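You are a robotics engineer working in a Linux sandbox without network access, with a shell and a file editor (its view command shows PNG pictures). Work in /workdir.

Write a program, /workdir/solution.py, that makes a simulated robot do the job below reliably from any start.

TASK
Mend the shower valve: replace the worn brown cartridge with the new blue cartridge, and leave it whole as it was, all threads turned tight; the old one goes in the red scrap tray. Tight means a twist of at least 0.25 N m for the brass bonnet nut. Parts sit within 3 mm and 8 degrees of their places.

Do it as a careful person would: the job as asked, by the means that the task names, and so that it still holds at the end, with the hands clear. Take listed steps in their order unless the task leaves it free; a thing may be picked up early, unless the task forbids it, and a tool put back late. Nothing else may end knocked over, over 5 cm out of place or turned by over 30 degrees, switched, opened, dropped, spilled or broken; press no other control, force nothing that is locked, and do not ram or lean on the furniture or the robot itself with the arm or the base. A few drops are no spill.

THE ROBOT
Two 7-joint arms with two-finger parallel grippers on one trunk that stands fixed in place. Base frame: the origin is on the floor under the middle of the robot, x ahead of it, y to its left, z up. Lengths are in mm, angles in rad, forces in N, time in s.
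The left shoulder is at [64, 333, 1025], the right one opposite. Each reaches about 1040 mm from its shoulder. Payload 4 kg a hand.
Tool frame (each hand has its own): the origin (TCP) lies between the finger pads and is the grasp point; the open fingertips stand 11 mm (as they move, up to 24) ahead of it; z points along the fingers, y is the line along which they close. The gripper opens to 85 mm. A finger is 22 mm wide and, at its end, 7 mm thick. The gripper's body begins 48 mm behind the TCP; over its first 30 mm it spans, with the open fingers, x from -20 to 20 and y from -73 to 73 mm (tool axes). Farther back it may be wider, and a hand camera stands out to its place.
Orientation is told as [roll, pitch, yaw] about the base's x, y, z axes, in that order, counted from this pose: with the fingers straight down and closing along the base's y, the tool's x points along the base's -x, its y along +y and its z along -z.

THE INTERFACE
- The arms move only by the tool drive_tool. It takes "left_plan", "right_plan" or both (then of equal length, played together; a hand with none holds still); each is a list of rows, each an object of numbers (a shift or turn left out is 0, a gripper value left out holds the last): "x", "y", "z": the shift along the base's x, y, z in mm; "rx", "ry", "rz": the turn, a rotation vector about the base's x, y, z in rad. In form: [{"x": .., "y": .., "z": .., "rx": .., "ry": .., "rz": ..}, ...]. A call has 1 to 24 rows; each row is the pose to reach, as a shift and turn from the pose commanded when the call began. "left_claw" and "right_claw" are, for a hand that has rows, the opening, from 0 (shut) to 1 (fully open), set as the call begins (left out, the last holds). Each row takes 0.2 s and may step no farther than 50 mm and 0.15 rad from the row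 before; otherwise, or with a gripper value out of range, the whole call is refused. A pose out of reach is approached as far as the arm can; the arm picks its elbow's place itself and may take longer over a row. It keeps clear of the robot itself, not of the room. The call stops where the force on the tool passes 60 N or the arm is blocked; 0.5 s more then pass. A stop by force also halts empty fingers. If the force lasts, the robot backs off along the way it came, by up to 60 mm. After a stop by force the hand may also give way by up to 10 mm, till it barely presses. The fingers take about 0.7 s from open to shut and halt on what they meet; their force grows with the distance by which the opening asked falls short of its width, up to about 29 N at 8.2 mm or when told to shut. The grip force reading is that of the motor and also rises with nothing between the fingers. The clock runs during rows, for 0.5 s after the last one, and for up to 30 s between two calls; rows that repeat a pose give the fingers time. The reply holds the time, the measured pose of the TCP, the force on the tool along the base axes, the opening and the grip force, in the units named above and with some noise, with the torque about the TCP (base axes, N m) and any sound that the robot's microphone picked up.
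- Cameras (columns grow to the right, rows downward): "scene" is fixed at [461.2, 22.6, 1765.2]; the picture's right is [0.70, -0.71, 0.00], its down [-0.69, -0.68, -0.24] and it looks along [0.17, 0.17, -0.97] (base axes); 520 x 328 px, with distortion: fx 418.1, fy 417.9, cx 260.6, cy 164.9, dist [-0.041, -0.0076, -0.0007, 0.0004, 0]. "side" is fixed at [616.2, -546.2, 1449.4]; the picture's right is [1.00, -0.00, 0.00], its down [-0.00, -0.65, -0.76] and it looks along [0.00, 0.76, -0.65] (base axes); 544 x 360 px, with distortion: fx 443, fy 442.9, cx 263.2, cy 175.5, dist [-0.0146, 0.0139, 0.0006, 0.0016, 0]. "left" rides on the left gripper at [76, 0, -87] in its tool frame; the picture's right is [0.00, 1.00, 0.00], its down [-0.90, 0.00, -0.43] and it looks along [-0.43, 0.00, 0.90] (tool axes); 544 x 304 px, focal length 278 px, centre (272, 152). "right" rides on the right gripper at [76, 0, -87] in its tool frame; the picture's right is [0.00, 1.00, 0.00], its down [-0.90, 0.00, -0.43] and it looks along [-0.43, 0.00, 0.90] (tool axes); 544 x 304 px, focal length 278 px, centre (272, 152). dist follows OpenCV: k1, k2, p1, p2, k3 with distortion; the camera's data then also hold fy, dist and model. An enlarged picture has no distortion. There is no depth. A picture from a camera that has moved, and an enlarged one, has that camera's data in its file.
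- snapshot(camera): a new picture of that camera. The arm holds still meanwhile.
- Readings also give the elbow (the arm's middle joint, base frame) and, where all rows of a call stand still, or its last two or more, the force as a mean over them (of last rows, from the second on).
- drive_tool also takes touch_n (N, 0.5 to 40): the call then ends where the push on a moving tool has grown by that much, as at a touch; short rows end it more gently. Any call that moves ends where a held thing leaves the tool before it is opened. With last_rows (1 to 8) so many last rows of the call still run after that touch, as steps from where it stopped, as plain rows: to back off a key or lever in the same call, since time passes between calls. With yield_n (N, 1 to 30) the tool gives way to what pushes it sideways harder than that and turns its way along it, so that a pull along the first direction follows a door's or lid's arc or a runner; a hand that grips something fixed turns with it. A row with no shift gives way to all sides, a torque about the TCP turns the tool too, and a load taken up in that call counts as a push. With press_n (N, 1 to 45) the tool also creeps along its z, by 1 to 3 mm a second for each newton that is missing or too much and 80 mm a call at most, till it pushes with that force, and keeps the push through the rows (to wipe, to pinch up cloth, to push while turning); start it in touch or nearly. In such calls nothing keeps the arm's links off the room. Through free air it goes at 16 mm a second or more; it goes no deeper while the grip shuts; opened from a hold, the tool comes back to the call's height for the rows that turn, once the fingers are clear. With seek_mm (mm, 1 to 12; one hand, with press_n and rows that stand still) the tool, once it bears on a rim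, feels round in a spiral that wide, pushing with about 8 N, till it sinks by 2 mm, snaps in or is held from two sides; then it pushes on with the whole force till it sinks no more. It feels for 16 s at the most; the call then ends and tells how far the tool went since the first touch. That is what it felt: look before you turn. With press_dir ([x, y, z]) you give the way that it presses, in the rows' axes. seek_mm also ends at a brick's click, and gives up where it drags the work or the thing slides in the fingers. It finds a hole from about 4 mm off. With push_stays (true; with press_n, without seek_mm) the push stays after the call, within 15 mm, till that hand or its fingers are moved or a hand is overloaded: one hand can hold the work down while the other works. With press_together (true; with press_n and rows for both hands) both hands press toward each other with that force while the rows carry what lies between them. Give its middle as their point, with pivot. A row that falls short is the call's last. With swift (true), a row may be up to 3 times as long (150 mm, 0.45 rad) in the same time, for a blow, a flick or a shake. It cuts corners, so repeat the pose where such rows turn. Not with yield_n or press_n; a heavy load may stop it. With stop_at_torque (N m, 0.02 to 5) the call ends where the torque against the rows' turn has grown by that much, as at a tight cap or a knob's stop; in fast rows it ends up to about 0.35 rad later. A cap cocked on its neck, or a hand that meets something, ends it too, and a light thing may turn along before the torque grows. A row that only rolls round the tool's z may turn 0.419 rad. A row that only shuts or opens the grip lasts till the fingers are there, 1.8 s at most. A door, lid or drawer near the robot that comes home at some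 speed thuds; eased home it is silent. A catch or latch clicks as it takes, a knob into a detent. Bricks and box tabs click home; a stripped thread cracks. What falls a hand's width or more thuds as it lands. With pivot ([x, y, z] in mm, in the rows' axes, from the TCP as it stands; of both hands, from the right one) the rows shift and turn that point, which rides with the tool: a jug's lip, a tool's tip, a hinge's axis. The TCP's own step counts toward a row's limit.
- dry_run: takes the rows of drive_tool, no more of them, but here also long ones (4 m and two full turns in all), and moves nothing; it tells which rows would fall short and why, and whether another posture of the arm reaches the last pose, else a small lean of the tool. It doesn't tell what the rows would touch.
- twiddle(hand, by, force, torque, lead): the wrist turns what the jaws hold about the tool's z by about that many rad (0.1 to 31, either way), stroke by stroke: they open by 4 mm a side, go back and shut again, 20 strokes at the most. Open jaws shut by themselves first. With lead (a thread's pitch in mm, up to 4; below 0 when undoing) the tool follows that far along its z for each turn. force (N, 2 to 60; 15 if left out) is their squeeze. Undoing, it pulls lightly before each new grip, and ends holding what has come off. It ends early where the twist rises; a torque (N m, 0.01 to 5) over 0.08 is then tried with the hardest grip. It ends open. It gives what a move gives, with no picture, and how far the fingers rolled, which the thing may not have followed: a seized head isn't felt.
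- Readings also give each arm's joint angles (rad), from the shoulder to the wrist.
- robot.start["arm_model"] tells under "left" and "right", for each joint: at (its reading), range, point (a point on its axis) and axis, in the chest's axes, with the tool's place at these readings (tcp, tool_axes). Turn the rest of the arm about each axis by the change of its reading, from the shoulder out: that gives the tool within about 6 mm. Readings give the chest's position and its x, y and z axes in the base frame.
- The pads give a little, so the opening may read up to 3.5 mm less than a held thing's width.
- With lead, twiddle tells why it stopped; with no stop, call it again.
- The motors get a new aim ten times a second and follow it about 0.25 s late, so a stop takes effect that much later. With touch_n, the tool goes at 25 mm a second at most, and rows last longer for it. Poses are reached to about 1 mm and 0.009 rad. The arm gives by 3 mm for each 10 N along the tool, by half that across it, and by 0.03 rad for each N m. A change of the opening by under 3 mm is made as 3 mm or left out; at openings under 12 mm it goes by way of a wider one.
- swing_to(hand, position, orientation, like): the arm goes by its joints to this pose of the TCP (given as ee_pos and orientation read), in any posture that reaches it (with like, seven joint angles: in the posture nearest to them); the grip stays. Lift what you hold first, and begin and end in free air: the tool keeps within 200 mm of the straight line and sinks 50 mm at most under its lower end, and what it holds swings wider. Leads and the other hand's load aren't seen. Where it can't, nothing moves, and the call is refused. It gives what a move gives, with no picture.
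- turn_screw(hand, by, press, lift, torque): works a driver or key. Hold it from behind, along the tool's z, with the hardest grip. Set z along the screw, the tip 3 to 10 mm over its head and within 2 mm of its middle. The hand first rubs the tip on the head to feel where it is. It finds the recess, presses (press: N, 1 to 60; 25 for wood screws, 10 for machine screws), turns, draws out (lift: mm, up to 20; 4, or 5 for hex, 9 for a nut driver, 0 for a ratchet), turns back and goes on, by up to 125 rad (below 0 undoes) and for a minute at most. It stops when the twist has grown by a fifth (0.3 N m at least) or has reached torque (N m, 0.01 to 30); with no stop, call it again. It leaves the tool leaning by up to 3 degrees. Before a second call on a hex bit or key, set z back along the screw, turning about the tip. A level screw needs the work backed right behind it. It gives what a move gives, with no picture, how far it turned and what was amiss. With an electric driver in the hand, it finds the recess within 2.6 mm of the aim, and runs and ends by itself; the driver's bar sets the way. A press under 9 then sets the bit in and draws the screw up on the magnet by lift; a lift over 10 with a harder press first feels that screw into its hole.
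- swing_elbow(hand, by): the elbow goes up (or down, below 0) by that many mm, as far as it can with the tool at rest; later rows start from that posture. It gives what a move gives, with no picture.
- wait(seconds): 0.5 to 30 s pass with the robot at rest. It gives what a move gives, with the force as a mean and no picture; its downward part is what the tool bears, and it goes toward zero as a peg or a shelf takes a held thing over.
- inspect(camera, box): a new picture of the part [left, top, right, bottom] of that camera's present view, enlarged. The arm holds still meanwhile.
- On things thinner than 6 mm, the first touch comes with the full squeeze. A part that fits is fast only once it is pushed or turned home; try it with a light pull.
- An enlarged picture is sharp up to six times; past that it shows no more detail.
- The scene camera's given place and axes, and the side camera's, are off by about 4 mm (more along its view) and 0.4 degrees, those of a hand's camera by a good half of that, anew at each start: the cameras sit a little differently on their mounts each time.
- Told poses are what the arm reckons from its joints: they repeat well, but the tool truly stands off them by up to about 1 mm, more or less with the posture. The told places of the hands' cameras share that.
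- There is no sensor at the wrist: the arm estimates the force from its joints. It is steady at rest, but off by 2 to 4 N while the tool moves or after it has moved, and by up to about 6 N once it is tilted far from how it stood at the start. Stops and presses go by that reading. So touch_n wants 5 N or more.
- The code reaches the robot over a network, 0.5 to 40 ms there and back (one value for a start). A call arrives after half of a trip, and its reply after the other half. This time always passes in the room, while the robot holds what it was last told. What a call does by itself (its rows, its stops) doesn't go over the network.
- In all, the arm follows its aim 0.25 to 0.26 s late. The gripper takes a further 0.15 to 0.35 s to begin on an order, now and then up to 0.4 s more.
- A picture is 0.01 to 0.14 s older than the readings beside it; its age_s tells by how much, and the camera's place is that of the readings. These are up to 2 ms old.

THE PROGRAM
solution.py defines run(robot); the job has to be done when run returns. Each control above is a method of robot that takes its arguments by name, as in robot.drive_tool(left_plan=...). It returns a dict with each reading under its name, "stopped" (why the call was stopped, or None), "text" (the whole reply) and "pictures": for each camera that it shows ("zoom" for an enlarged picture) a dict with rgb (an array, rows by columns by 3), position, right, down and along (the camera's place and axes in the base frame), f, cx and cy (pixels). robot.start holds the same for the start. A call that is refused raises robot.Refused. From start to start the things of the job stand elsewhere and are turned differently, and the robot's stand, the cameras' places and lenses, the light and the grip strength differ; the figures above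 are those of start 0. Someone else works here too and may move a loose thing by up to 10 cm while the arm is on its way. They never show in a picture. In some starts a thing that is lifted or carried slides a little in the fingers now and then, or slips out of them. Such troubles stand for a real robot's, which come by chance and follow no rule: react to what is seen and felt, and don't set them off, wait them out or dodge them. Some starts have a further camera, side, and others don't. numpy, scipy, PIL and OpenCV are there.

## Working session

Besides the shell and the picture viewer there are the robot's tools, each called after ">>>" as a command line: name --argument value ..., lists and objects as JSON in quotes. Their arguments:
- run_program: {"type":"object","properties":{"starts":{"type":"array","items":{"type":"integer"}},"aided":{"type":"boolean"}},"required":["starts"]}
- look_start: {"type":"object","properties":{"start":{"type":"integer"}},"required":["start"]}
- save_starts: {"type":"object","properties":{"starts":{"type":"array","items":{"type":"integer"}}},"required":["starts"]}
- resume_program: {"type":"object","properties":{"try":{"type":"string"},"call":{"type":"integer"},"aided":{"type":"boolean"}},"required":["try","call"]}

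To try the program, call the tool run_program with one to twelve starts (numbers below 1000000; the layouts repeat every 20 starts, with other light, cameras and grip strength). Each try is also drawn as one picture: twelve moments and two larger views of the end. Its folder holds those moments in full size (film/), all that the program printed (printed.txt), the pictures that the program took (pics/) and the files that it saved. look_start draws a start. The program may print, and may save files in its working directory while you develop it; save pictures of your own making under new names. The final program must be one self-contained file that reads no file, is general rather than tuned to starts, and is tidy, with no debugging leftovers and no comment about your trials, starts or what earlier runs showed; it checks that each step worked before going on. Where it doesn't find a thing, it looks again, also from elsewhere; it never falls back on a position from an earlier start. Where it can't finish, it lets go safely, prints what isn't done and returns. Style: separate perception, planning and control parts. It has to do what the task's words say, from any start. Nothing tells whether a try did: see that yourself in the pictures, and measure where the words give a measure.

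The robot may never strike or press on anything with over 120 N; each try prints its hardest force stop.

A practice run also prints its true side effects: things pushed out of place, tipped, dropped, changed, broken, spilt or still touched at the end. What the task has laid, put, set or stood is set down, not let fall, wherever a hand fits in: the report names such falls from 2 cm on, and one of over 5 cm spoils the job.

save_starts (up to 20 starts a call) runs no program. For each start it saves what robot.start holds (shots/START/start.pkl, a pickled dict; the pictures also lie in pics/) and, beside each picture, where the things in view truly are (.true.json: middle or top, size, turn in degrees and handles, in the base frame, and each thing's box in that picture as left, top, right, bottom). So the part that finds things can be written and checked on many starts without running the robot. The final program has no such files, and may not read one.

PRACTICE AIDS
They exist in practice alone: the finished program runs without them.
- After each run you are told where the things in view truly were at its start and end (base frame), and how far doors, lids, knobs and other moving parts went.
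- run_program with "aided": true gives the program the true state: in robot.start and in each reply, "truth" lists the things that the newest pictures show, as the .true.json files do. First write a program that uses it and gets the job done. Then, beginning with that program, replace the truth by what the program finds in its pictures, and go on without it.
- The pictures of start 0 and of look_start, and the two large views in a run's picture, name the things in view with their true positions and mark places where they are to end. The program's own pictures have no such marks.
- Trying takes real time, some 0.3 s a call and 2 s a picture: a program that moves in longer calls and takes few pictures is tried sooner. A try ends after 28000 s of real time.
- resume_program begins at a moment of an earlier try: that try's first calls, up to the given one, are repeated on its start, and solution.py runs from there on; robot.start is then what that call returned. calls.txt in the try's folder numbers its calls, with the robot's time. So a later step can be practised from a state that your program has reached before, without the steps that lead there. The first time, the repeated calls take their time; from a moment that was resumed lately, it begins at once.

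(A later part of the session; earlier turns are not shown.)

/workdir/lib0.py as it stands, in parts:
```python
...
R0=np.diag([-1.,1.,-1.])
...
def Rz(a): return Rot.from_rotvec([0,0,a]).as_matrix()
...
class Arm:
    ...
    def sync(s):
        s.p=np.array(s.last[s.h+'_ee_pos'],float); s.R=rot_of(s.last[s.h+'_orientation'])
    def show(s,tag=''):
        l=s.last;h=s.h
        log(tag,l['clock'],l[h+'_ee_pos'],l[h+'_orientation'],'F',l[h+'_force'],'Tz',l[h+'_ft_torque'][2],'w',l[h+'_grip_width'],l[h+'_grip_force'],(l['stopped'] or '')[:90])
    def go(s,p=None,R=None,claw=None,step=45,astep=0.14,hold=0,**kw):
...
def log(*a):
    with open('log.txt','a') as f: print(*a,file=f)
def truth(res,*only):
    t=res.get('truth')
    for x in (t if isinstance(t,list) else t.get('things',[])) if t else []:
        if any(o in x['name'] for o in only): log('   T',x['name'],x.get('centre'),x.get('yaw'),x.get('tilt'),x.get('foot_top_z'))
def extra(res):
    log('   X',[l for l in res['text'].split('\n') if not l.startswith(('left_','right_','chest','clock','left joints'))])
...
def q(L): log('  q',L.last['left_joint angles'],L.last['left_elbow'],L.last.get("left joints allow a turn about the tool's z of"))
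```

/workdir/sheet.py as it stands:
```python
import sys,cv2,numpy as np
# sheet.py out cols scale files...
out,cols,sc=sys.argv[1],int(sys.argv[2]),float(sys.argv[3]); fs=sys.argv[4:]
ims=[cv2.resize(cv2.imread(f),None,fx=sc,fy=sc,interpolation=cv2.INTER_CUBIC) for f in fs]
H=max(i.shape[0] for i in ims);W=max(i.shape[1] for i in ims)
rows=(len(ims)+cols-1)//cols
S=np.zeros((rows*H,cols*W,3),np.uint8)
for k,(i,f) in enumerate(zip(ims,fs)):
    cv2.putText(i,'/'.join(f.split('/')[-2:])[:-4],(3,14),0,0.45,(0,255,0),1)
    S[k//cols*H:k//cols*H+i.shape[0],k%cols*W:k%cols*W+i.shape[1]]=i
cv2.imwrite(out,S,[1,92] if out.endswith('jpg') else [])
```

```bash
cd /workdir && python3 sheet.py tmp/s.jpg 3 1.0 runs/018_start{4,15,18}/nut_grip.png runs/018_start{4,15,18}/old2.png runs/018_start{7,17}/nut_grip.png runs/018_start0/sleeve_held.png runs/018_start0/{handle,plate}_under.png runs/018_start7/nut_under.png; python3 - <<'E'
import pickle
for s in (4,15,18,7,17):
    for n in ('nos0','nut_grip','old0'):
        p=pickle.load(open(f'/workdir/runs/018_start{s}/{n}.pkl','rb'))
        print(s,n,[(t['name'][:5],t['centre'],t['yaw'],t['tilt'],t['foot_top_z']) for t in p['truth'] if t['name'][:5] in ('brass','worn ')])
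E
grep -n twiddle runs/018_start15/calls.txt | head; ls runs/018_start7 | grep under
```

```text
4 nos0 [('brass', [495.0, 160.0, 832.0], -90.0, 0, [818.0, 846.0]), ('worn ', [493.0, 160.0, 837.0], -90.0, 0, [794.0, 880.0])]
4 nut_grip [('brass', [495.0, 160.0, 838.0], -78.0, 0, [824.0, 852.0]), ('worn ', [493.0, 160.0, 837.0], -90.0, 0, [794.0, 880.0])]
4 old0 [('brass', [495.0, 160.0, 838.0], -78.0, 0, [824.0, 852.0]), ('worn ', [493.0, 160.0, 837.0], -90.0, 0, [794.0, 880.0])]
15 nos0 [('brass', [645.0, 110.0, 832.0], -90.0, 0, [818.0, 846.0]), ('worn ', [643.0, 110.0, 837.0], -90.0, 0, [794.0, 880.0])]
15 nut_grip [('brass', [645.0, 110.0, 838.0], 67.0, 0, [824.0, 852.0]), ('worn ', [643.0, 110.0, 837.0], -90.0, 0, [794.0, 880.0])]
15 old0 [('brass', [645.0, 110.0, 838.0], 67.0, 0, [824.0, 852.0]), ('worn ', [643.0, 110.0, 837.0], -90.0, 0, [794.0, 880.0])]
18 nos0 [('brass', [645.0, 110.0, 832.0], -90.0, 0, [818.0, 846.0]), ('worn ', [643.0, 110.0, 837.0], -90.0, 0, [794.0, 880.0])]
18 nut_grip [('brass', [645.0, 110.0, 838.0], 70.0, 0, [824.0, 852.0]), ('worn ', [643.0, 110.0, 837.0], -90.0, 0, [794.0, 880.0])]
18 old0 [('brass', [645.0, 110.0, 838.0], 70.0, 0, [824.0, 852.0]), ('worn ', [643.0, 110.0, 837.0], -90.0, 1, [794.0, 880.0])]
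7 nos0 [('brass', [645.0, 210.0, 832.0], -90.0, 0, [818.0, 846.0]), ('worn ', [643.0, 210.0, 837.0], -90.0, 0, [794.0, 880.0])]
7 nut_grip [('brass', [645.0, 210.0, 843.0], 78.0, 0, [829.0, 857.0]), ('worn ', [643.0, 210.0, 837.0], -90.0, 0, [794.0, 880.0])]
7 old0 [('brass', [505.0, 230.0, 754.0], 79.0, 0, [740.0, 768.0]), ('worn ', [643.0, 210.0, 837.0], -90.0, 0, [794.0, 880.0])]
17 nos0 [('brass', [595.0, 110.0, 832.0], -90.0, 0, [818.0, 846.0]), ('worn ', [593.0, 110.0, 837.0], -90.0, 0, [794.0, 880.0])]
17 nut_grip [('brass', [595.0, 110.0, 843.0], 79.0, 0, [829.0, 857.0]), ('worn ', [593.0, 110.0, 837.0], -90.0, 0, [794.0, 880.0])]
17 old0 [('brass', [454.0, 130.0, 754.0], 79.0, 0, [740.0, 768.0]), ('worn ', [593.0, 110.0, 837.0], -90.0, 0, [794.0, 880.0])]
172:172 276.8 s twiddle
174:174 318.7 s twiddle
176:176 373.5 s twiddle
178:178 427.4 s twiddle
180:180 490.8 s twiddle
182:182 531.5 s twiddle
handle_under.pkl
handle_under.png
new_under.pkl
new_under.png
nut_under.pkl
nut_under.png
old_under.pkl
old_under.png
plate_under.pkl
plate_under.png
sleeve_under.pkl
sleeve_under.png
```

View /workdir/tmp/s.jpg

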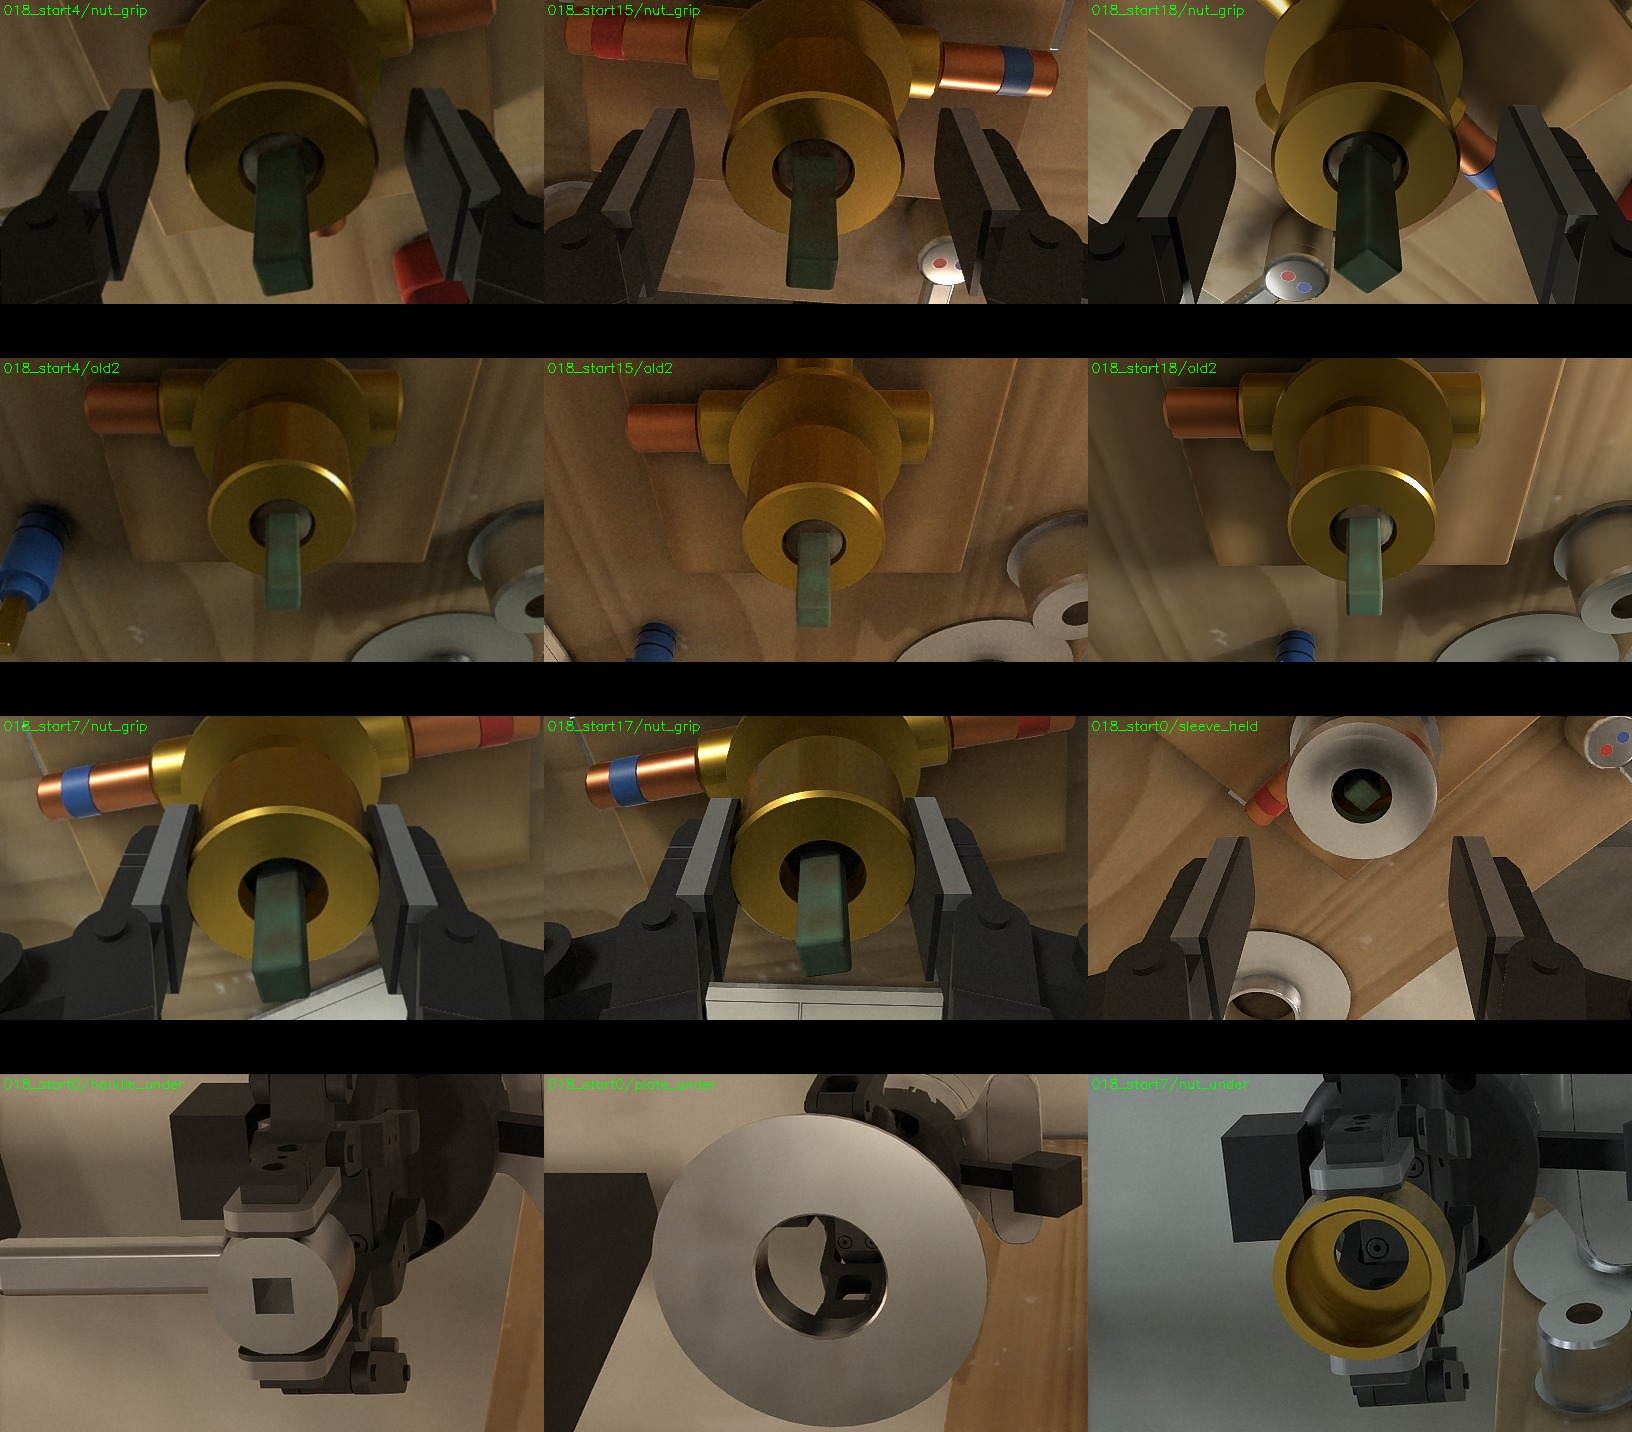

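```bash
cd /workdir && head -3 runs/018_start0/calls.txt; awk '$2>160 && $2<172' runs/018_start0/calls.txt; python3 - <<'E'
import pickle
for s in (0,4):
  for n in ('nop3','sleeve_grip','sleeve_held','sleeve_low','nos0'):
    p=pickle.load(open(f'/workdir/runs/018_start{s}/{n}.pkl','rb')); r=p['reading']
    print(s,n,r['left_ee_pos'],r['left_grip_width'],r['left_grip_force'],[(t['centre'],t['yaw'],t['tilt'],t['foot_top_z']) for t in p['truth'] if t['name'][:5] in ('chrom',)])
E
ls runs/018_start0 | grep -v "pkl\|png"; cat runs/018_start0/printed.txt | head
```

```text
1 2.5 s drive_tool
2 2.5 s snapshot
3 3.6 s drive_tool
122 160.5 s drive_tool
123 161.2 s drive_tool
124 162.9 s drive_tool
125 163.8 s drive_tool
126 164.9 s drive_tool
127 166.8 s drive_tool
128 166.8 s inspect
129 169.1 s drive_tool
130 170.0 s drive_tool
131 170.0 s inspect
132 170.7 s drive_tool
0 nop3 [645.5, 159.8, 960.7] 85.2 0.2 [([646.0, 161.0, 833.0], -90.0, 0, [810.0, 856.0])]
0 sleeve_grip [645.3, 159.8, 854.7] 49.6 28.5 [([646.0, 161.0, 833.0], -90.0, 0, [810.0, 857.0])]
0 sleeve_held [646.5, 161.4, 939.6] 49.6 0.1 [([645.0, 159.0, 858.0], -91.0, 6, [831.0, 885.0])]
0 sleeve_low [509.9, 265.0, 799.1] 0.0 23.3 [([645.0, 161.0, 833.0], -86.0, 0, [810.0, 856.0])]
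0 nos0 [644.8, 159.6, 920.5] 85.2 0.1 [([645.0, 161.0, 833.0], -86.0, 0, [810.0, 856.0])]
4 nop3 [495.1, 160.1, 961.4] 85.1 0.1 [([496.0, 161.0, 833.0], -90.0, 0, [810.0, 856.0])]
4 sleeve_grip [495.0, 159.9, 854.7] 49.7 35.9 [([496.0, 161.0, 833.0], -90.0, 0, [810.0, 856.0])]
4 sleeve_held [495.5, 161.0, 939.6] 49.7 36.0 [([496.0, 162.0, 918.0], -90.0, 0, [895.0, 941.0])]
4 sleeve_low [361.0, 265.3, 798.9] 49.7 35.4 [([361.0, 266.0, 777.0], -90.0, 0, [754.0, 801.0])]
4 nos0 [494.5, 160.1, 920.7] 85.1 0.1 [([361.0, 266.0, 763.0], -90.0, 0, [740.0, 786.0])]
calls.txt
film
log.txt
pics
printed.txt
solution.py
```

```bash
cd /workdir && cat > tmp/body.py <<'E'
def run(robot):
    L=Arm(robot,'left'); V=[645,110]
    def st(tag):
        L.show(tag); extra(L.last); truth(robot.inspect(camera='left',box=[172,150,372,300]),'brass','worn')
    st('begin')
    L.last=robot.twiddle(hand='left',by=-7.5,lead=-1.5,force=30); L.sync(); st('tw')
    L.go(claw=0,hold=3); st('shut')
    for i in range(4):
        L.go(L.p+[0,0,2],step=1,hold=2); st('pull')
E
cat lib0.py tmp/body.py > solution.py
```

```text
(no output)
```

>>> resume_program --try "runs/018_start15" --call 177 --aided true

```text
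start 15: the program ran to its end; ended at 427 s after 13 calls; force stops 0; side effects: shower nut is still touched; picture: runs/019_start15/film.png
truly, at the start (base frame, mm): new blue cartridge middle [754.0, 286.0, 783.0], turned 67.0 degrees; chrome sleeve middle [645.0, 110.0, 833.0], turned -90.0 degrees; round trim plate middle [645.0, 110.0, 824.0], turned -90.0 degrees; lever handle middle [615.0, 110.0, 872.0], turned -90.0 degrees; shower scrap top [730.0, -72.0, 744.0], turned -116.0 degrees
truly, at the end (base frame, mm): new blue cartridge middle [754.0, 286.0, 783.0], turned 67.0 degrees; chrome sleeve middle [511.0, 215.0, 763.0], turned -90.0 degrees; round trim plate middle [530.0, 335.0, 750.0], turned -81.0 degrees; lever handle middle [502.0, 35.0, 755.0], turned -90.0 degrees; brass bonnet nut middle [645.0, 110.0, 846.0], turned -172.0 degrees; worn brown cartridge middle [643.0, 110.0, 837.0], turned -90.0 degrees; shower scrap top [730.0, -72.0, 744.0], turned -116.0 degrees; red scrap tray middle [730.0, -72.0, 754.0], turned -116.0 degrees; valve leaflet middle [925.0, 137.0, 873.0], turned -87.0 degrees
```

```bash
cd /workdir && cut -c1-200 runs/019_start15/log.txt | grep -v "X \[\]" | head -40
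```

```text
begin 374.3 [645.2, 110.1, 851.9] [0.002, -0.004, -2.633] F [-1.4, 2.3, -1.1] Tz 0.01 w 61.2 0.0 
   T brass bonnet nut [645.0, 110.0, 837.0] 119.0 0 [823.0, 851.0]
   T worn brown cartridge [643.0, 110.0, 837.0] -90.0 0 [794.0, 880.0]
tw 419.2 [644.8, 110.0, 853.6] [0.004, -0.002, -1.416] F [-3.3, 1.4, -0.1] Tz 0.08 w 61.2 0.1 
   X ['fingers rolled: -7.505', 'strokes: 4']
   T brass bonnet nut [645.0, 110.0, 838.0] -172.0 0 [824.0, 852.0]
   T worn brown cartridge [643.0, 110.0, 837.0] -90.0 0 [794.0, 880.0]
shut 421.1 [644.8, 110.0, 853.6] [0.004, -0.002, -1.416] F [-3.3, 1.4, -0.2] Tz 0.09 w 40.5 27.4 
   T brass bonnet nut [645.0, 110.0, 838.0] -172.0 0 [824.0, 852.0]
   T worn brown cartridge [643.0, 110.0, 837.0] -90.0 0 [794.0, 880.0]
pull 422.5 [645.2, 110.1, 855.7] [0.004, -0.002, -1.416] F [-2.9, 1.4, -1.6] Tz -0.04 w 40.5 28.0 
   T brass bonnet nut [645.0, 110.0, 840.0] -172.0 0 [826.0, 854.0]
   T worn brown cartridge [643.0, 110.0, 837.0] -90.0 0 [794.0, 880.0]
pull 423.9 [645.3, 110.2, 857.1] [0.004, -0.002, -1.416] F [-3.5, 2.1, -1.3] Tz -0.04 w 40.5 27.8 
   T brass bonnet nut [645.0, 110.0, 842.0] -172.0 0 [827.0, 856.0]
   T worn brown cartridge [643.0, 110.0, 837.0] -90.0 0 [794.0, 880.0]
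pull 425.2 [645.0, 110.0, 860.0] [0.004, -0.002, -1.416] F [-1.8, 2.5, -2.4] Tz -0.03 w 40.5 27.5 
   T brass bonnet nut [645.0, 110.0, 844.0] -172.0 0 [830.0, 859.0]
   T worn brown cartridge [643.0, 110.0, 837.0] -90.0 0 [794.0, 880.0]
pull 426.6 [644.9, 110.2, 861.9] [0.004, -0.002, -1.416] F [-2.5, 2.4, -1.8] Tz -0.13 w 40.5 27.5 
   T brass bonnet nut [645.0, 110.0, 846.0] -172.0 0 [832.0, 860.0]
   T worn brown cartridge [643.0, 110.0, 837.0] -90.0 0 [794.0, 880.0]
```

```bash
cd /workdir && cat > tmp/body.py <<'E'
def run(robot):
    try: run2(robot)
    except Exception:
        import traceback; log(traceback.format_exc())
def run2(robot):
    L=Arm(robot,'left'); V=np.array(L.p[:2]).round(); 
    def st(tag):
        L.show(tag); extra(L.last); q(L); truth(robot.inspect(camera='left',box=[172,150,372,300]),'brass')
    def roll(a,dz=0,n=None,**kw):
        n=n or int(np.ceil(abs(a)/0.3)); rows=[dict(z=dz*(i+1)/n,rz=a*(i+1)/n) for i in range(n)]
        L.last=robot.drive_tool(left_plan=rows,**kw)
        if L.last['stopped'] or 'press_n' in kw: L.sync()
        else: L.p=L.p+[0,0,dz]; L.R=Rz(a)@L.R
    def claw(c): L.last=robot.drive_tool(left_plan=[{}],left_claw=c)
    st('begin')
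    for k in range(12):
        roll(-np.pi/2 if k==0 else -np.pi); claw(0); L.show('shut')
        roll(np.pi,0.75+1.5,stop_at_torque=1.0); L.show('turned')
        L.go(L.p+[0,0,4],step=2,hold=2); st('pull'); f=L.last['left_force'][2]
        if abs(f)<8: break
        L.go(L.p-[0,0,5.5]); claw(.6)
    L.go(L.p+[0,0,45],step=6); st('off'); roll(-np.pi/2)
    L.go(L.p-[0,0,40],step=10); L.go(L.p-[0,0,25],touch_n=6); st('on')
    for k in range(14):
        claw(.6); roll(np.pi/2 if k==0 else np.pi); claw(0)
        roll(-np.pi,0,press_n=8,stop_at_torque=0.25); st('in')
        if L.last['stopped']: break
        y=L.last['left_orientation'][2]; L.go([*V,L.p[2]+1.5],Rz(y)@R0)
    for k in range(2):
        L.last=robot.twiddle(hand='left',by=3,lead=1.5,force=30,torque=0.45); L.sync(); st('tight')
E
cat lib0.py tmp/body.py > solution.py; sed -n 168,172p runs/018_start15/calls.txt
```

```text
168 228.5 s inspect
169 231.0 s drive_tool
170 232.2 s drive_tool
171 234.0 s drive_tool
172 276.8 s twiddle
```

>>> resume_program --try "runs/018_start15" --call 171 --aided true

```text
start 15: the program ran to its end; ended at 450 s after 113 calls; force stops 0; side effects: none; picture: runs/020_start15/film.png
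truly, at the start (base frame, mm): new blue cartridge middle [754.0, 286.0, 783.0], turned 67.0 degrees; chrome sleeve middle [645.0, 110.0, 833.0], turned -90.0 degrees; round trim plate middle [645.0, 110.0, 824.0], turned -90.0 degrees; lever handle middle [615.0, 110.0, 872.0], turned -90.0 degrees; shower scrap top [730.0, -72.0, 744.0], turned -116.0 degrees
truly, at the end (base frame, mm): new blue cartridge middle [754.0, 286.0, 783.0], turned 67.0 degrees; chrome sleeve middle [511.0, 215.0, 763.0], turned -90.0 degrees; round trim plate middle [530.0, 335.0, 750.0], turned -81.0 degrees; lever handle middle [502.0, 35.0, 755.0], turned -90.0 degrees; brass bonnet nut middle [645.0, 110.0, 833.0], turned -157.0 degrees; worn brown cartridge middle [643.0, 110.0, 837.0], turned -90.0 degrees; shower scrap top [730.0, -72.0, 744.0], turned -116.0 degrees; red scrap tray middle [730.0, -72.0, 754.0], turned -116.0 degrees; valve leaflet middle [925.0, 137.0, 873.0], turned -87.0 degrees
```

```bash
cd /workdir && cut -c1-190 runs/020_start15/log.txt | grep -v "X \[\]\|^shut" | sed 's/T brass bonnet nut//' | awk '/^  q/{q=$0;next} {printf "%s%s", (/^ /?" |":"\n"), $0} END{print q}' | cut -c1-260 | head -50; grep "^  q" runs/020_start15/log.txt | sed -n '1p;5p;10p;20p'
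```

```text
begin 234.0 [644.8, 110.5, 846.2] [-0.001, -0.002, -3.141] F [-1.8, 1.3, 0.6] Tz -0.02 w 53.0 0.0  |    [645.0, 110.0, 832.0] -90.0 0 [818.0, 846.0]
turned 240.7 [645.1, 110.3, 847.5] [0.002, -0.005, -1.569] F [-1.6, 3.6, -4.8] Tz 0.09 w 40.5 28.0 
pull 242.0 [645.2, 110.2, 847.6] [0.0, 0.0, -1.572] F [-0.9, 1.3, -10.9] Tz 0.04 w 40.5 27.4  |    [645.0, 110.0, 833.0] 90.0 0 [818.0, 847.0]
turned 251.8 [644.8, 110.0, 848.4] [0.002, -0.005, -1.567] F [-1.7, 1.8, -2.9] Tz 0.03 w 40.5 27.5 
pull 253.1 [644.8, 109.9, 848.5] [0.0, 0.0, -1.569] F [0.1, -0.1, -11.9] Tz -0.02 w 40.5 28.1  |    [645.0, 110.0, 833.0] -90.0 0 [819.0, 847.0]
turned 262.5 [644.8, 109.9, 848.7] [0.002, -0.005, -1.567] F [-0.4, 2.2, -4.7] Tz -0.05 w 40.5 28.0 
pull 263.9 [644.8, 109.9, 848.8] [0.002, -0.003, -1.567] F [0.1, 1.0, -13.5] Tz 0.02 w 40.5 27.5  |    [645.0, 110.0, 834.0] 90.0 0 [820.0, 848.0]
turned 274.0 [645.0, 110.5, 850.1] [0.002, -0.003, -1.571] F [-1.0, 3.1, -3.2] Tz 0.05 w 40.5 27.6 
pull 275.3 [645.0, 110.5, 850.2] [0.002, -0.005, -1.573] F [-0.4, 1.0, -13.2] Tz 0.06 w 40.5 27.8  |    [645.0, 110.0, 835.0] -90.0 0 [821.0, 849.0]
turned 285.5 [645.1, 110.0, 850.7] [0.0, -0.005, -1.569] F [-2.2, 3.1, -3.7] Tz -0.01 w 40.5 27.5 
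pull 286.8 [645.1, 109.9, 850.7] [-0.001, -0.005, -1.573] F [-1.8, 2.4, -13.1] Tz 0.01 w 40.5 27.5  |    [645.0, 110.0, 836.0] 90.0 0 [821.0, 850.0]
turned 296.5 [645.0, 109.9, 851.2] [0.002, -0.005, -1.567] F [-1.9, 1.3, -2.7] Tz -0.01 w 40.5 27.7 
pull 297.8 [645.0, 109.9, 851.2] [0.002, -0.002, -1.571] F [-1.6, 0.7, -12.1] Tz 0.03 w 40.5 27.6  |    [645.0, 110.0, 836.0] -90.0 0 [822.0, 850.0]
turned 307.8 [645.3, 110.1, 851.7] [-0.002, -0.003, -1.567] F [-0.7, 2.2, -4.6] Tz -0.02 w 40.5 27.7 
pull 309.1 [645.3, 110.0, 851.8] [-0.002, -0.004, -1.571] F [-0.9, 1.8, -12.0] Tz -0.01 w 40.5 27.7  |    [645.0, 110.0, 837.0] 90.0 0 [823.0, 851.0]
turned 319.2 [645.1, 110.1, 852.5] [0.0, -0.003, -1.571] F [-1.0, 2.0, -3.7] Tz 0.0 w 40.5 27.3 
pull 320.6 [645.1, 110.1, 852.5] [-0.002, -0.003, -1.574] F [-0.4, 1.1, -12.0] Tz 0.0 w 40.5 27.7  |    [645.0, 110.0, 838.0] -90.0 0 [824.0, 852.0]
turned 330.6 [644.8, 109.9, 854.1] [0.0, -0.003, -1.567] F [-1.0, 1.4, -1.5] Tz -0.04 w 40.5 27.7 
pull 331.9 [644.5, 109.8, 858.0] [0.0, -0.003, -1.571] F [-3.2, 0.1, -1.4] Tz -0.06 w 40.5 27.7  |    [645.0, 110.0, 843.0] 90.0 0 [829.0, 857.0]
off 334.1 [644.4, 110.3, 903.9] [0.0, -0.003, -1.571] F [-2.1, 0.7, -1.6] Tz -0.04 w 40.5 28.1  |    [645.0, 110.0, 889.0] 90.0 0 [875.0, 903.0]
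on 338.5 [644.9, 110.1, 852.6] [-0.004, -0.002, -3.138] F [-1.5, 1.7, 0.5] Tz 0.18 w 40.5 28.0 stopped in row 1 (left hand): the force on the tool changed by as much as was asked; the c |   X ["stopped in row 1 (left hand): the force on the tool changed by as 
in 348.3 [645.2, 110.2, 852.4] [0.0, -0.002, 1.574] F [-4.2, 3.5, 7.5] Tz 0.03 w 40.5 27.5  |    [645.0, 110.0, 837.0] -180.0 0 [823.0, 851.0]
in 360.9 [645.0, 110.4, 848.9] [-0.002, 0.003, 1.571] F [-4.3, 3.8, 7.4] Tz -0.01 w 40.8 27.5  |    [645.0, 110.0, 836.0] 1.0 0 [822.0, 850.0]
in 374.4 [645.0, 110.7, 844.4] [0.003, 0.0, 1.571] F [-2.1, 4.0, 6.4] Tz 0.0 w 40.8 27.4  |    [645.0, 110.0, 836.0] -179.0 0 [821.0, 850.0]
in 387.3 [645.0, 111.9, 840.3] [0.0, -0.003, 1.572] F [-6.1, 4.9, 7.3] Tz 0.09 w 40.8 27.9  |    [645.0, 110.0, 835.0] 1.0 0 [821.0, 849.0]
in 400.4 [644.9, 113.4, 836.5] [-0.002, -0.005, 1.58] F [-2.4, 8.3, 7.2] Tz 0.03 w 40.5 27.8  |    [645.0, 110.0, 834.0] -179.0 0 [820.0, 848.0]
in 413.3 [644.8, 116.2, 833.8] [0.0, 0.0, 1.586] F [-8.2, 16.4, 5.9] Tz -0.17 w 40.8 27.0  |    [645.0, 110.0, 834.0] 61.0 0 [819.0, 848.0]
in 422.4 [639.6, 98.4, 833.4] [0.005, 0.005, -1.995] F [-5.1, 0.8, 0.3] Tz -0.06 w 40.5 28.4 stopped in row 3 (left hand): the torque grew by the amount asked; the commanded pose is n |   X ['stopped in row 3 (left hand): the torque grew by the amount asked; t
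tight 431.3 [646.1, 120.9, 831.8] [-0.001, -0.005, 1.29] F [0.3, 1.1, 3.5] Tz -0.01 w 60.9 0.0  |   X ['fingers rolled: 3.002', 'strokes: 2'] |    [645.0, 110.0, 833.0] 15.0 0 [819.0, 848.0]
tight 450.0 [644.6, 110.1, 832.7] [-0.002, -0.009, 0.386] F [-1.1, 0.3, -0.9] Tz -0.08 w 60.9 0.0  |   X ['fingers rolled: 3.002', 'strokes: 3'] |    [645.0, 110.0, 833.0] -157.0 0 [819.0, 847.0]  q [0.185, 0.974, -0.408, 1.066, 0.372, 1.161, 2.18] [402.1, 272
  q [0.522, 0.939, 0.379, 1.058, -0.325, 1.203, -0.169] [359.0, 165.0, 1270.9] [3.84, -3.142]
  q [0.726, 1.042, 0.925, 1.073, -0.791, 1.351, -1.491] [339.3, 93.0, 1232.2] [5.236, -1.571]
  q [0.714, 1.023, 0.89, 1.061, -0.75, 1.353, -1.515] [339.0, 99.0, 1240.0] [5.236, -1.571]
  q [0.297, 0.935, -0.105, 1.08, 0.098, 1.129, 1.452] [385.0, 236.1, 1275.1] None
```

```bash
mkdir -p /workdir/src /workdir/dev && cd /workdir && cat > dev/data.py <<'E'
import pickle,glob,numpy as np,cv2
from scipy.spatial.transform import Rotation as Rot
from scipy.optimize import least_squares
R0=np.diag([-1.,1.,-1.])
def load(s,n,run='018'):
    try: return pickle.load(open(f'/workdir/runs/{run}_start{s}/{n}.pkl','rb'))
    except FileNotFoundError: return None
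def cam(p,d=np.zeros(6)):
    A=np.array([p['right'],p['down'],p['along']]).T
    return A@Rot.from_rotvec(d[3:]).as_matrix(), np.array(p['position'])+A@d[:3]
def proj(p,X,d=np.zeros(6)):
    A,c=cam(p,d); Q=(np.asarray(X,float)-c)@A
    return np.stack([p['cx']+p['f']*Q[...,0]/Q[...,2],p['cy']+p['f']*Q[...,1]/Q[...,2]],-1)
def tr(p,name):
    for t in p['truth']:
        if t['name'].startswith(name): return t
def dots(p,near):
    L=np.log(cv2.GaussianBlur(p['rgb'].astype(np.float32),(0,0),.8)+8); out=[]
    for m in (L[...,0]-L[...,1],L[...,2]-L[...,0]):
        u,v=np.round(proj(p,near)).astype(int); r=int(p['f']*13/np.linalg.norm(np.array(p['position'])-near))
        k=np.zeros(m.shape,np.uint8); cv2.circle(k,(int(u),int(v)),r,1,-1); vals=m[k>0]; th=(np.median(vals)+np.percentile(vals,98))/2
        n,lab,st,c=cv2.connectedComponentsWithStats(((m>th)&(k>0)).astype(np.uint8)); i=1+np.argmax(st[1:,4]); out.append(c[i])
    return np.array(out)
E
cat > dev/cal0.py <<'E'
from data import *
cal={}
for s in (0,4,7,15,17,18):
    ps=[load(s,f'whole{i}') for i in range(6)]; V=np.r_[tr(ps[0],'chrome')['centre'][:2],886.5]
    D=[dots(p,V) for p in ps]
    def res(x):
        X=V+x[6:9]+np.array([[0,x[9],0],[0,-x[9],0]])@Rot.from_rotvec([0,0,x[10]]).as_matrix().T
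        return np.concatenate([((proj(p,X,x[:6])-d)*np.linalg.norm(p['position']-V)/p['f']).ravel()/.25 for p,d in zip(ps,D)]+[x[:3]/3,x[3:6]/.005])
    r=least_squares(res,np.r_[np.zeros(9),5.5,0]); cal[s]=r.x[:6]
    print(s,np.round(r.x[:3],2),np.round(np.degrees(r.x[3:6]),2),'V',np.round(r.x[6:10],2),np.round(np.degrees(r.x[10]),2),'rms',np.round(.25*r.fun[:24].reshape(6,2,2).mean(1),2).tolist())
pickle.dump(cal,open('cal0.pkl','wb'))
p=load(0,'whole0'); print({k:v for k,v in p.items() if k not in('rgb','truth','reading')})
E
cd dev && python3 cal0.py
```

```text
0 [ 3.04  0.3  -1.61] [ 0.03 -0.07  0.1 ] V [-1.23 -0.06  1.89  5.22] -0.1 rms [[0.16, 0.17], [0.04, -0.15], [-0.08, 0.07], [-0.02, -0.09], [-0.15, 0.09], [0.06, -0.08]]
4 [-0.37  2.9  -1.61] [-0.07 -0.15  0.38] V [-1.78  0.64  1.83  5.24] -0.53 rms [[-0.24, 0.07], [0.05, -0.18], [0.14, -0.02], [0.11, 0.13], [-0.15, 0.0], [0.08, -0.0]]
7 [-1.72  1.52  1.9 ] [-0.1   0.18 -0.2 ] V [-0.86  0.71  1.43  5.2 ] -0.08 rms [[0.2, 0.14], [-0.07, 0.07], [-0.15, 0.0], [-0.05, -0.23], [0.06, -0.0], [0.01, 0.02]]
15 [ 2.33 -0.7  -4.71] [ 0.21 -0.   -0.03] V [-0.32  1.23  1.3   5.22] 0.16 rms [[0.09, 0.02], [0.12, 0.12], [-0.09, -0.07], [-0.07, -0.0], [-0.06, -0.04], [0.02, -0.03]]
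17 [-0.68  2.29 -0.64] [-0.1  -0.04  0.15] V [-1.35 -0.09  2.39  5.16] 0.25 rms [[-0.2, -0.05], [0.14, -0.18], [0.02, 0.04], [0.05, 0.17], [-0.08, 0.06], [0.06, -0.03]]
18 [-1.11  0.48  1.9 ] [-0.08  0.15  0.02] V [ 0.27 -0.05  1.69  5.25] 0.22 rms [[0.05, -0.15], [-0.05, 0.06], [0.03, 0.05], [-0.1, 0.01], [0.06, 0.04], [0.01, -0.01]]
{'position': array([ 722. ,  160.3, 1013.3]), 'right': array([-0.003 , -1.    , -0.0033]), 'down': array([-0.8984,  0.0013,  0.4391]), 'along': array([-0.4391,  0.0043, -0.8984]), 'f': 528.9, 'cx': 276.8, 'cy': 138.7, 'age_s': 0.043, 'cam': 'left'}
```

```bash
cd /workdir && cat > src/a_geometry.py <<'E'
"""Replaces the cartridge of a shower valve with the robot's left arm.

The file runs from the general to the particular: geometry, the parts, perception, planning,
control and the job. Lengths are in mm, angles in rad, and a pose is a 4 x 4 matrix.
"""
import itertools

import cv2
import numpy as np
from scipy.spatial.transform import Rotation

# ======================================================================================
# Geometry
# ======================================================================================

X, Y, Z = np.eye(3)


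def unit(vectors):
    return vectors / (np.linalg.norm(vectors, axis=-1, keepdims=True) + 1e-12)


def wrap(angle, period=2 * np.pi):
    return (angle + period / 2) % period - period / 2


def pose_of(axes=np.eye(3), place=(0, 0, 0)):
    pose = np.eye(4)
    pose[:3, :3], pose[:3, 3] = axes, place
    return pose


def shift(vector):
    return pose_of(place=vector)


def turn(vector, about=np.zeros(3)):
    """The turn by a rotation vector about a point."""
    axes = Rotation.from_rotvec(vector).as_matrix()
    return pose_of(axes, about - axes @ about)


def upright(place, yaw=0.0):
    return shift(place) @ turn(Z * yaw)


def inverse(pose):
    return pose_of(pose[:3, :3].T, -pose[:3, :3].T @ pose[:3, 3])


def apply(pose, points):
    return np.asarray(points, float) @ pose[:3, :3].T + pose[:3, 3]


def turn_between(first, second):
    """The rotation vector that takes the axes of the first pose to those of the second."""
    return Rotation.from_matrix(second[:3, :3] @ first[:3, :3].T).as_rotvec()


def angle_between(first, second):
    return np.arccos(np.clip(unit(first) @ unit(second), -1, 1))


def yaw_of(pose):
    return np.arctan2(pose[1, 0], pose[0, 0])


def tilt_of(pose):
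    return angle_between(pose[:3, 2], Z)


def grid(*ranges):
    return np.stack(np.meshgrid(*ranges, indexing="ij"), -1).reshape(-1, len(ranges))


def circle(centre, radius, spacing):
    """Points of a level circle, and their tangents."""
    angles = np.linspace(0, 2 * np.pi, max(12, int(2 * np.pi * radius / spacing)), endpoint=False)
    outward = np.stack([np.cos(angles), np.sin(angles), 0 * angles], -1)
    return np.asarray(centre) + radius * outward, np.cross(Z, outward)


def segment(start, end, spacing):
    """Points of a straight line, and their tangents."""
    start, end = np.asarray(start, float), np.asarray(end, float)
    count = max(2, int(np.linalg.norm(end - start) / spacing))
    shares = (np.arange(count)[:, None] + 0.5) / count
    return start + shares * (end - start), np.tile(unit(end - start), (count, 1))


class Shape:
    """A body turned about z, given by its outline (radius, height), with boxes added to it.

    Marks are level circles (centre, radius) that can be seen on it.
    """

    CELL = 0.25

    def __init__(self, outline=(), boxes=(), marks=(), spacing=2.0):
        self.outline = np.array(outline, float).reshape(-1, 2)
        self.boxes = np.array(boxes, float).reshape(-1, 3, 2)
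        self.spacing = spacing
        lines = [circle(Z * height, radius, spacing) for radius, height in self.outline if radius > 0]
        lines += [circle(centre, radius, spacing) for centre, radius in marks]
        for box in self.boxes:
            pairs = itertools.combinations(itertools.product(*box), 2)
            lines += [segment(a, b, spacing) for a, b in pairs if np.count_nonzero(np.subtract(a, b)) == 1]
        self.points, self.tangents = (np.concatenate(part) for part in zip(*lines))
        low, high = self.points.min(0), self.points.max(0)
        self.middle, self.radius = (low + high) / 2, np.linalg.norm(high - low) / 2
        self.height = high[2]
        if len(self.outline):
            self._section = self._draw_section()

    def _draw_section(self):
        """Signed distances to the outline, on a raster that begins 40 mm below the foot."""
        cells = (self.outline + [0, 40]) / self.CELL
        inside = np.zeros((cells.max(0) + 160).astype(int)[::-1], np.uint8)
        cv2.fillPoly(inside, [np.round(cells * 8).astype(np.int32)], 1, shift=3)
        outer, inner = (cv2.distanceTransform(side, cv2.DIST_L2, 5) for side in (1 - inside, inside))
        return (outer - inner) * self.CELL

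    def distance(self, points):
        """Signed distance from the surface: below 0 inside."""
        nearest = np.full(points.shape[:-1], 40.0)
        if len(self.outline):
            rows = np.round((points[..., 2] + 40) / self.CELL).astype(int)
            columns = np.round(np.hypot(points[..., 0], points[..., 1]) / self.CELL).astype(int)
            last_row, last_column = np.array(self._section.shape) - 1
            nearest = self._section[np.clip(rows, 0, last_row), np.minimum(columns, last_column)]
        for box in self.boxes:
            nearest = np.minimum(nearest, np.maximum(box[:, 0] - points, points - box[:, 1]).max(-1))
        return nearest

    def edges(self, eye):
        """Points and tangents of the rims, corners and contours, hidden or not, seen from a point."""
        lines = [(self.points, self.tangents)]
        bearing, reach = np.arctan2(eye[1], eye[0]), np.hypot(eye[0], eye[1])
        for (r0, z0), (r1, z1) in zip(self.outline, self.outline[1:]):
            if z1 - z0 > 4 and abs(r1 - r0) < 1 and reach > r0:
                for angle in bearing + np.arccos(r0 / reach) * np.array([1, -1]):
                    outward = np.array([np.cos(angle), np.sin(angle), 0])
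                    lines.append(segment(r0 * outward + z0 * Z, r1 * outward + z1 * Z, self.spacing))
        return (np.concatenate(part) for part in zip(*lines))
E
cat > dev/ov.py <<'E'
import sys; sys.path.insert(0,'/workdir/src')
from data import *
from a_geometry import *
cal=pickle.load(open('/workdir/dev/cal0.pkl','rb'))
def profile(s,n,c,zr,rr,sc=12):
    """picture resampled on the vertical plane through the axis that faces the camera"""
    p=load(s,n); A,e=cam(p,cal[s]); b=unit(np.r_[(e-c)[:2],0]); side=np.cross(Z,b)
    r,z=np.meshgrid(np.arange(-rr,rr,1/sc),np.arange(zr[1],zr[0],-1/sc))
    uv=proj(p,c+r[...,None]*side+z[...,None]*Z,cal[s]).astype(np.float32)
    return cv2.remap(p['rgb'],uv[...,0],uv[...,1],cv2.INTER_CUBIC)
def show(s,n,items,sc=2.5,gam=.7,crop=None):
    p=load(s,n); A,e=cam(p,cal.get(s,np.zeros(6)))
    im=cv2.resize(((p['rgb'][:,:,::-1]/255.)**gam*255).astype(np.uint8),None,fx=sc,fy=sc,interpolation=cv2.INTER_CUBIC)
    for sh,T in items:
        P,_=sh.edges(apply(inverse(T),e)); P=apply(T,P); ray=P[:,None]+unit(e-P)[:,None]*np.r_[np.arange(1,20,.8),np.arange(20,110,2)][:,None]
        ok=np.ones(len(P),bool)
        for s2,T2 in items: ok&=s2.distance(apply(inverse(T2),ray)).min(1)>-.4
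        for u in (proj(p,P[ok],cal[s])+.5)*sc-.5: cv2.circle(im,tuple(np.round(u*8).astype(int)),10,(0,255,0),-1,cv2.LINE_AA,3)
    if crop: w=im.shape[1]; im=im[:,int(w*(.5-crop/2)):int(w*(.5+crop/2))]
    return im
def tile(ims,cols,out='/workdir/tmp/s.jpg'):
    H=max(i.shape[0] for i in ims);W=max(i.shape[1] for i in ims); S=np.zeros((-(-len(ims)//cols)*H,cols*W,3),np.uint8)
    for k,i in enumerate(ims): S[k//cols*H:k//cols*H+i.shape[0],k%cols*W:k%cols*W+i.shape[1]]=i
    cv2.imwrite(out,S,[1,90])
E
cd .. && cd /workdir && python3 sheet.py tmp/s.jpg 3 1.1 runs/018_start7/{handle,plate,sleeve,nut,old,new}_beside.png runs/018_start7/{sleeve,old,new}_under.png runs/018_start17/{handle2,bore2,new2}.png
```

```text
(no output)
```

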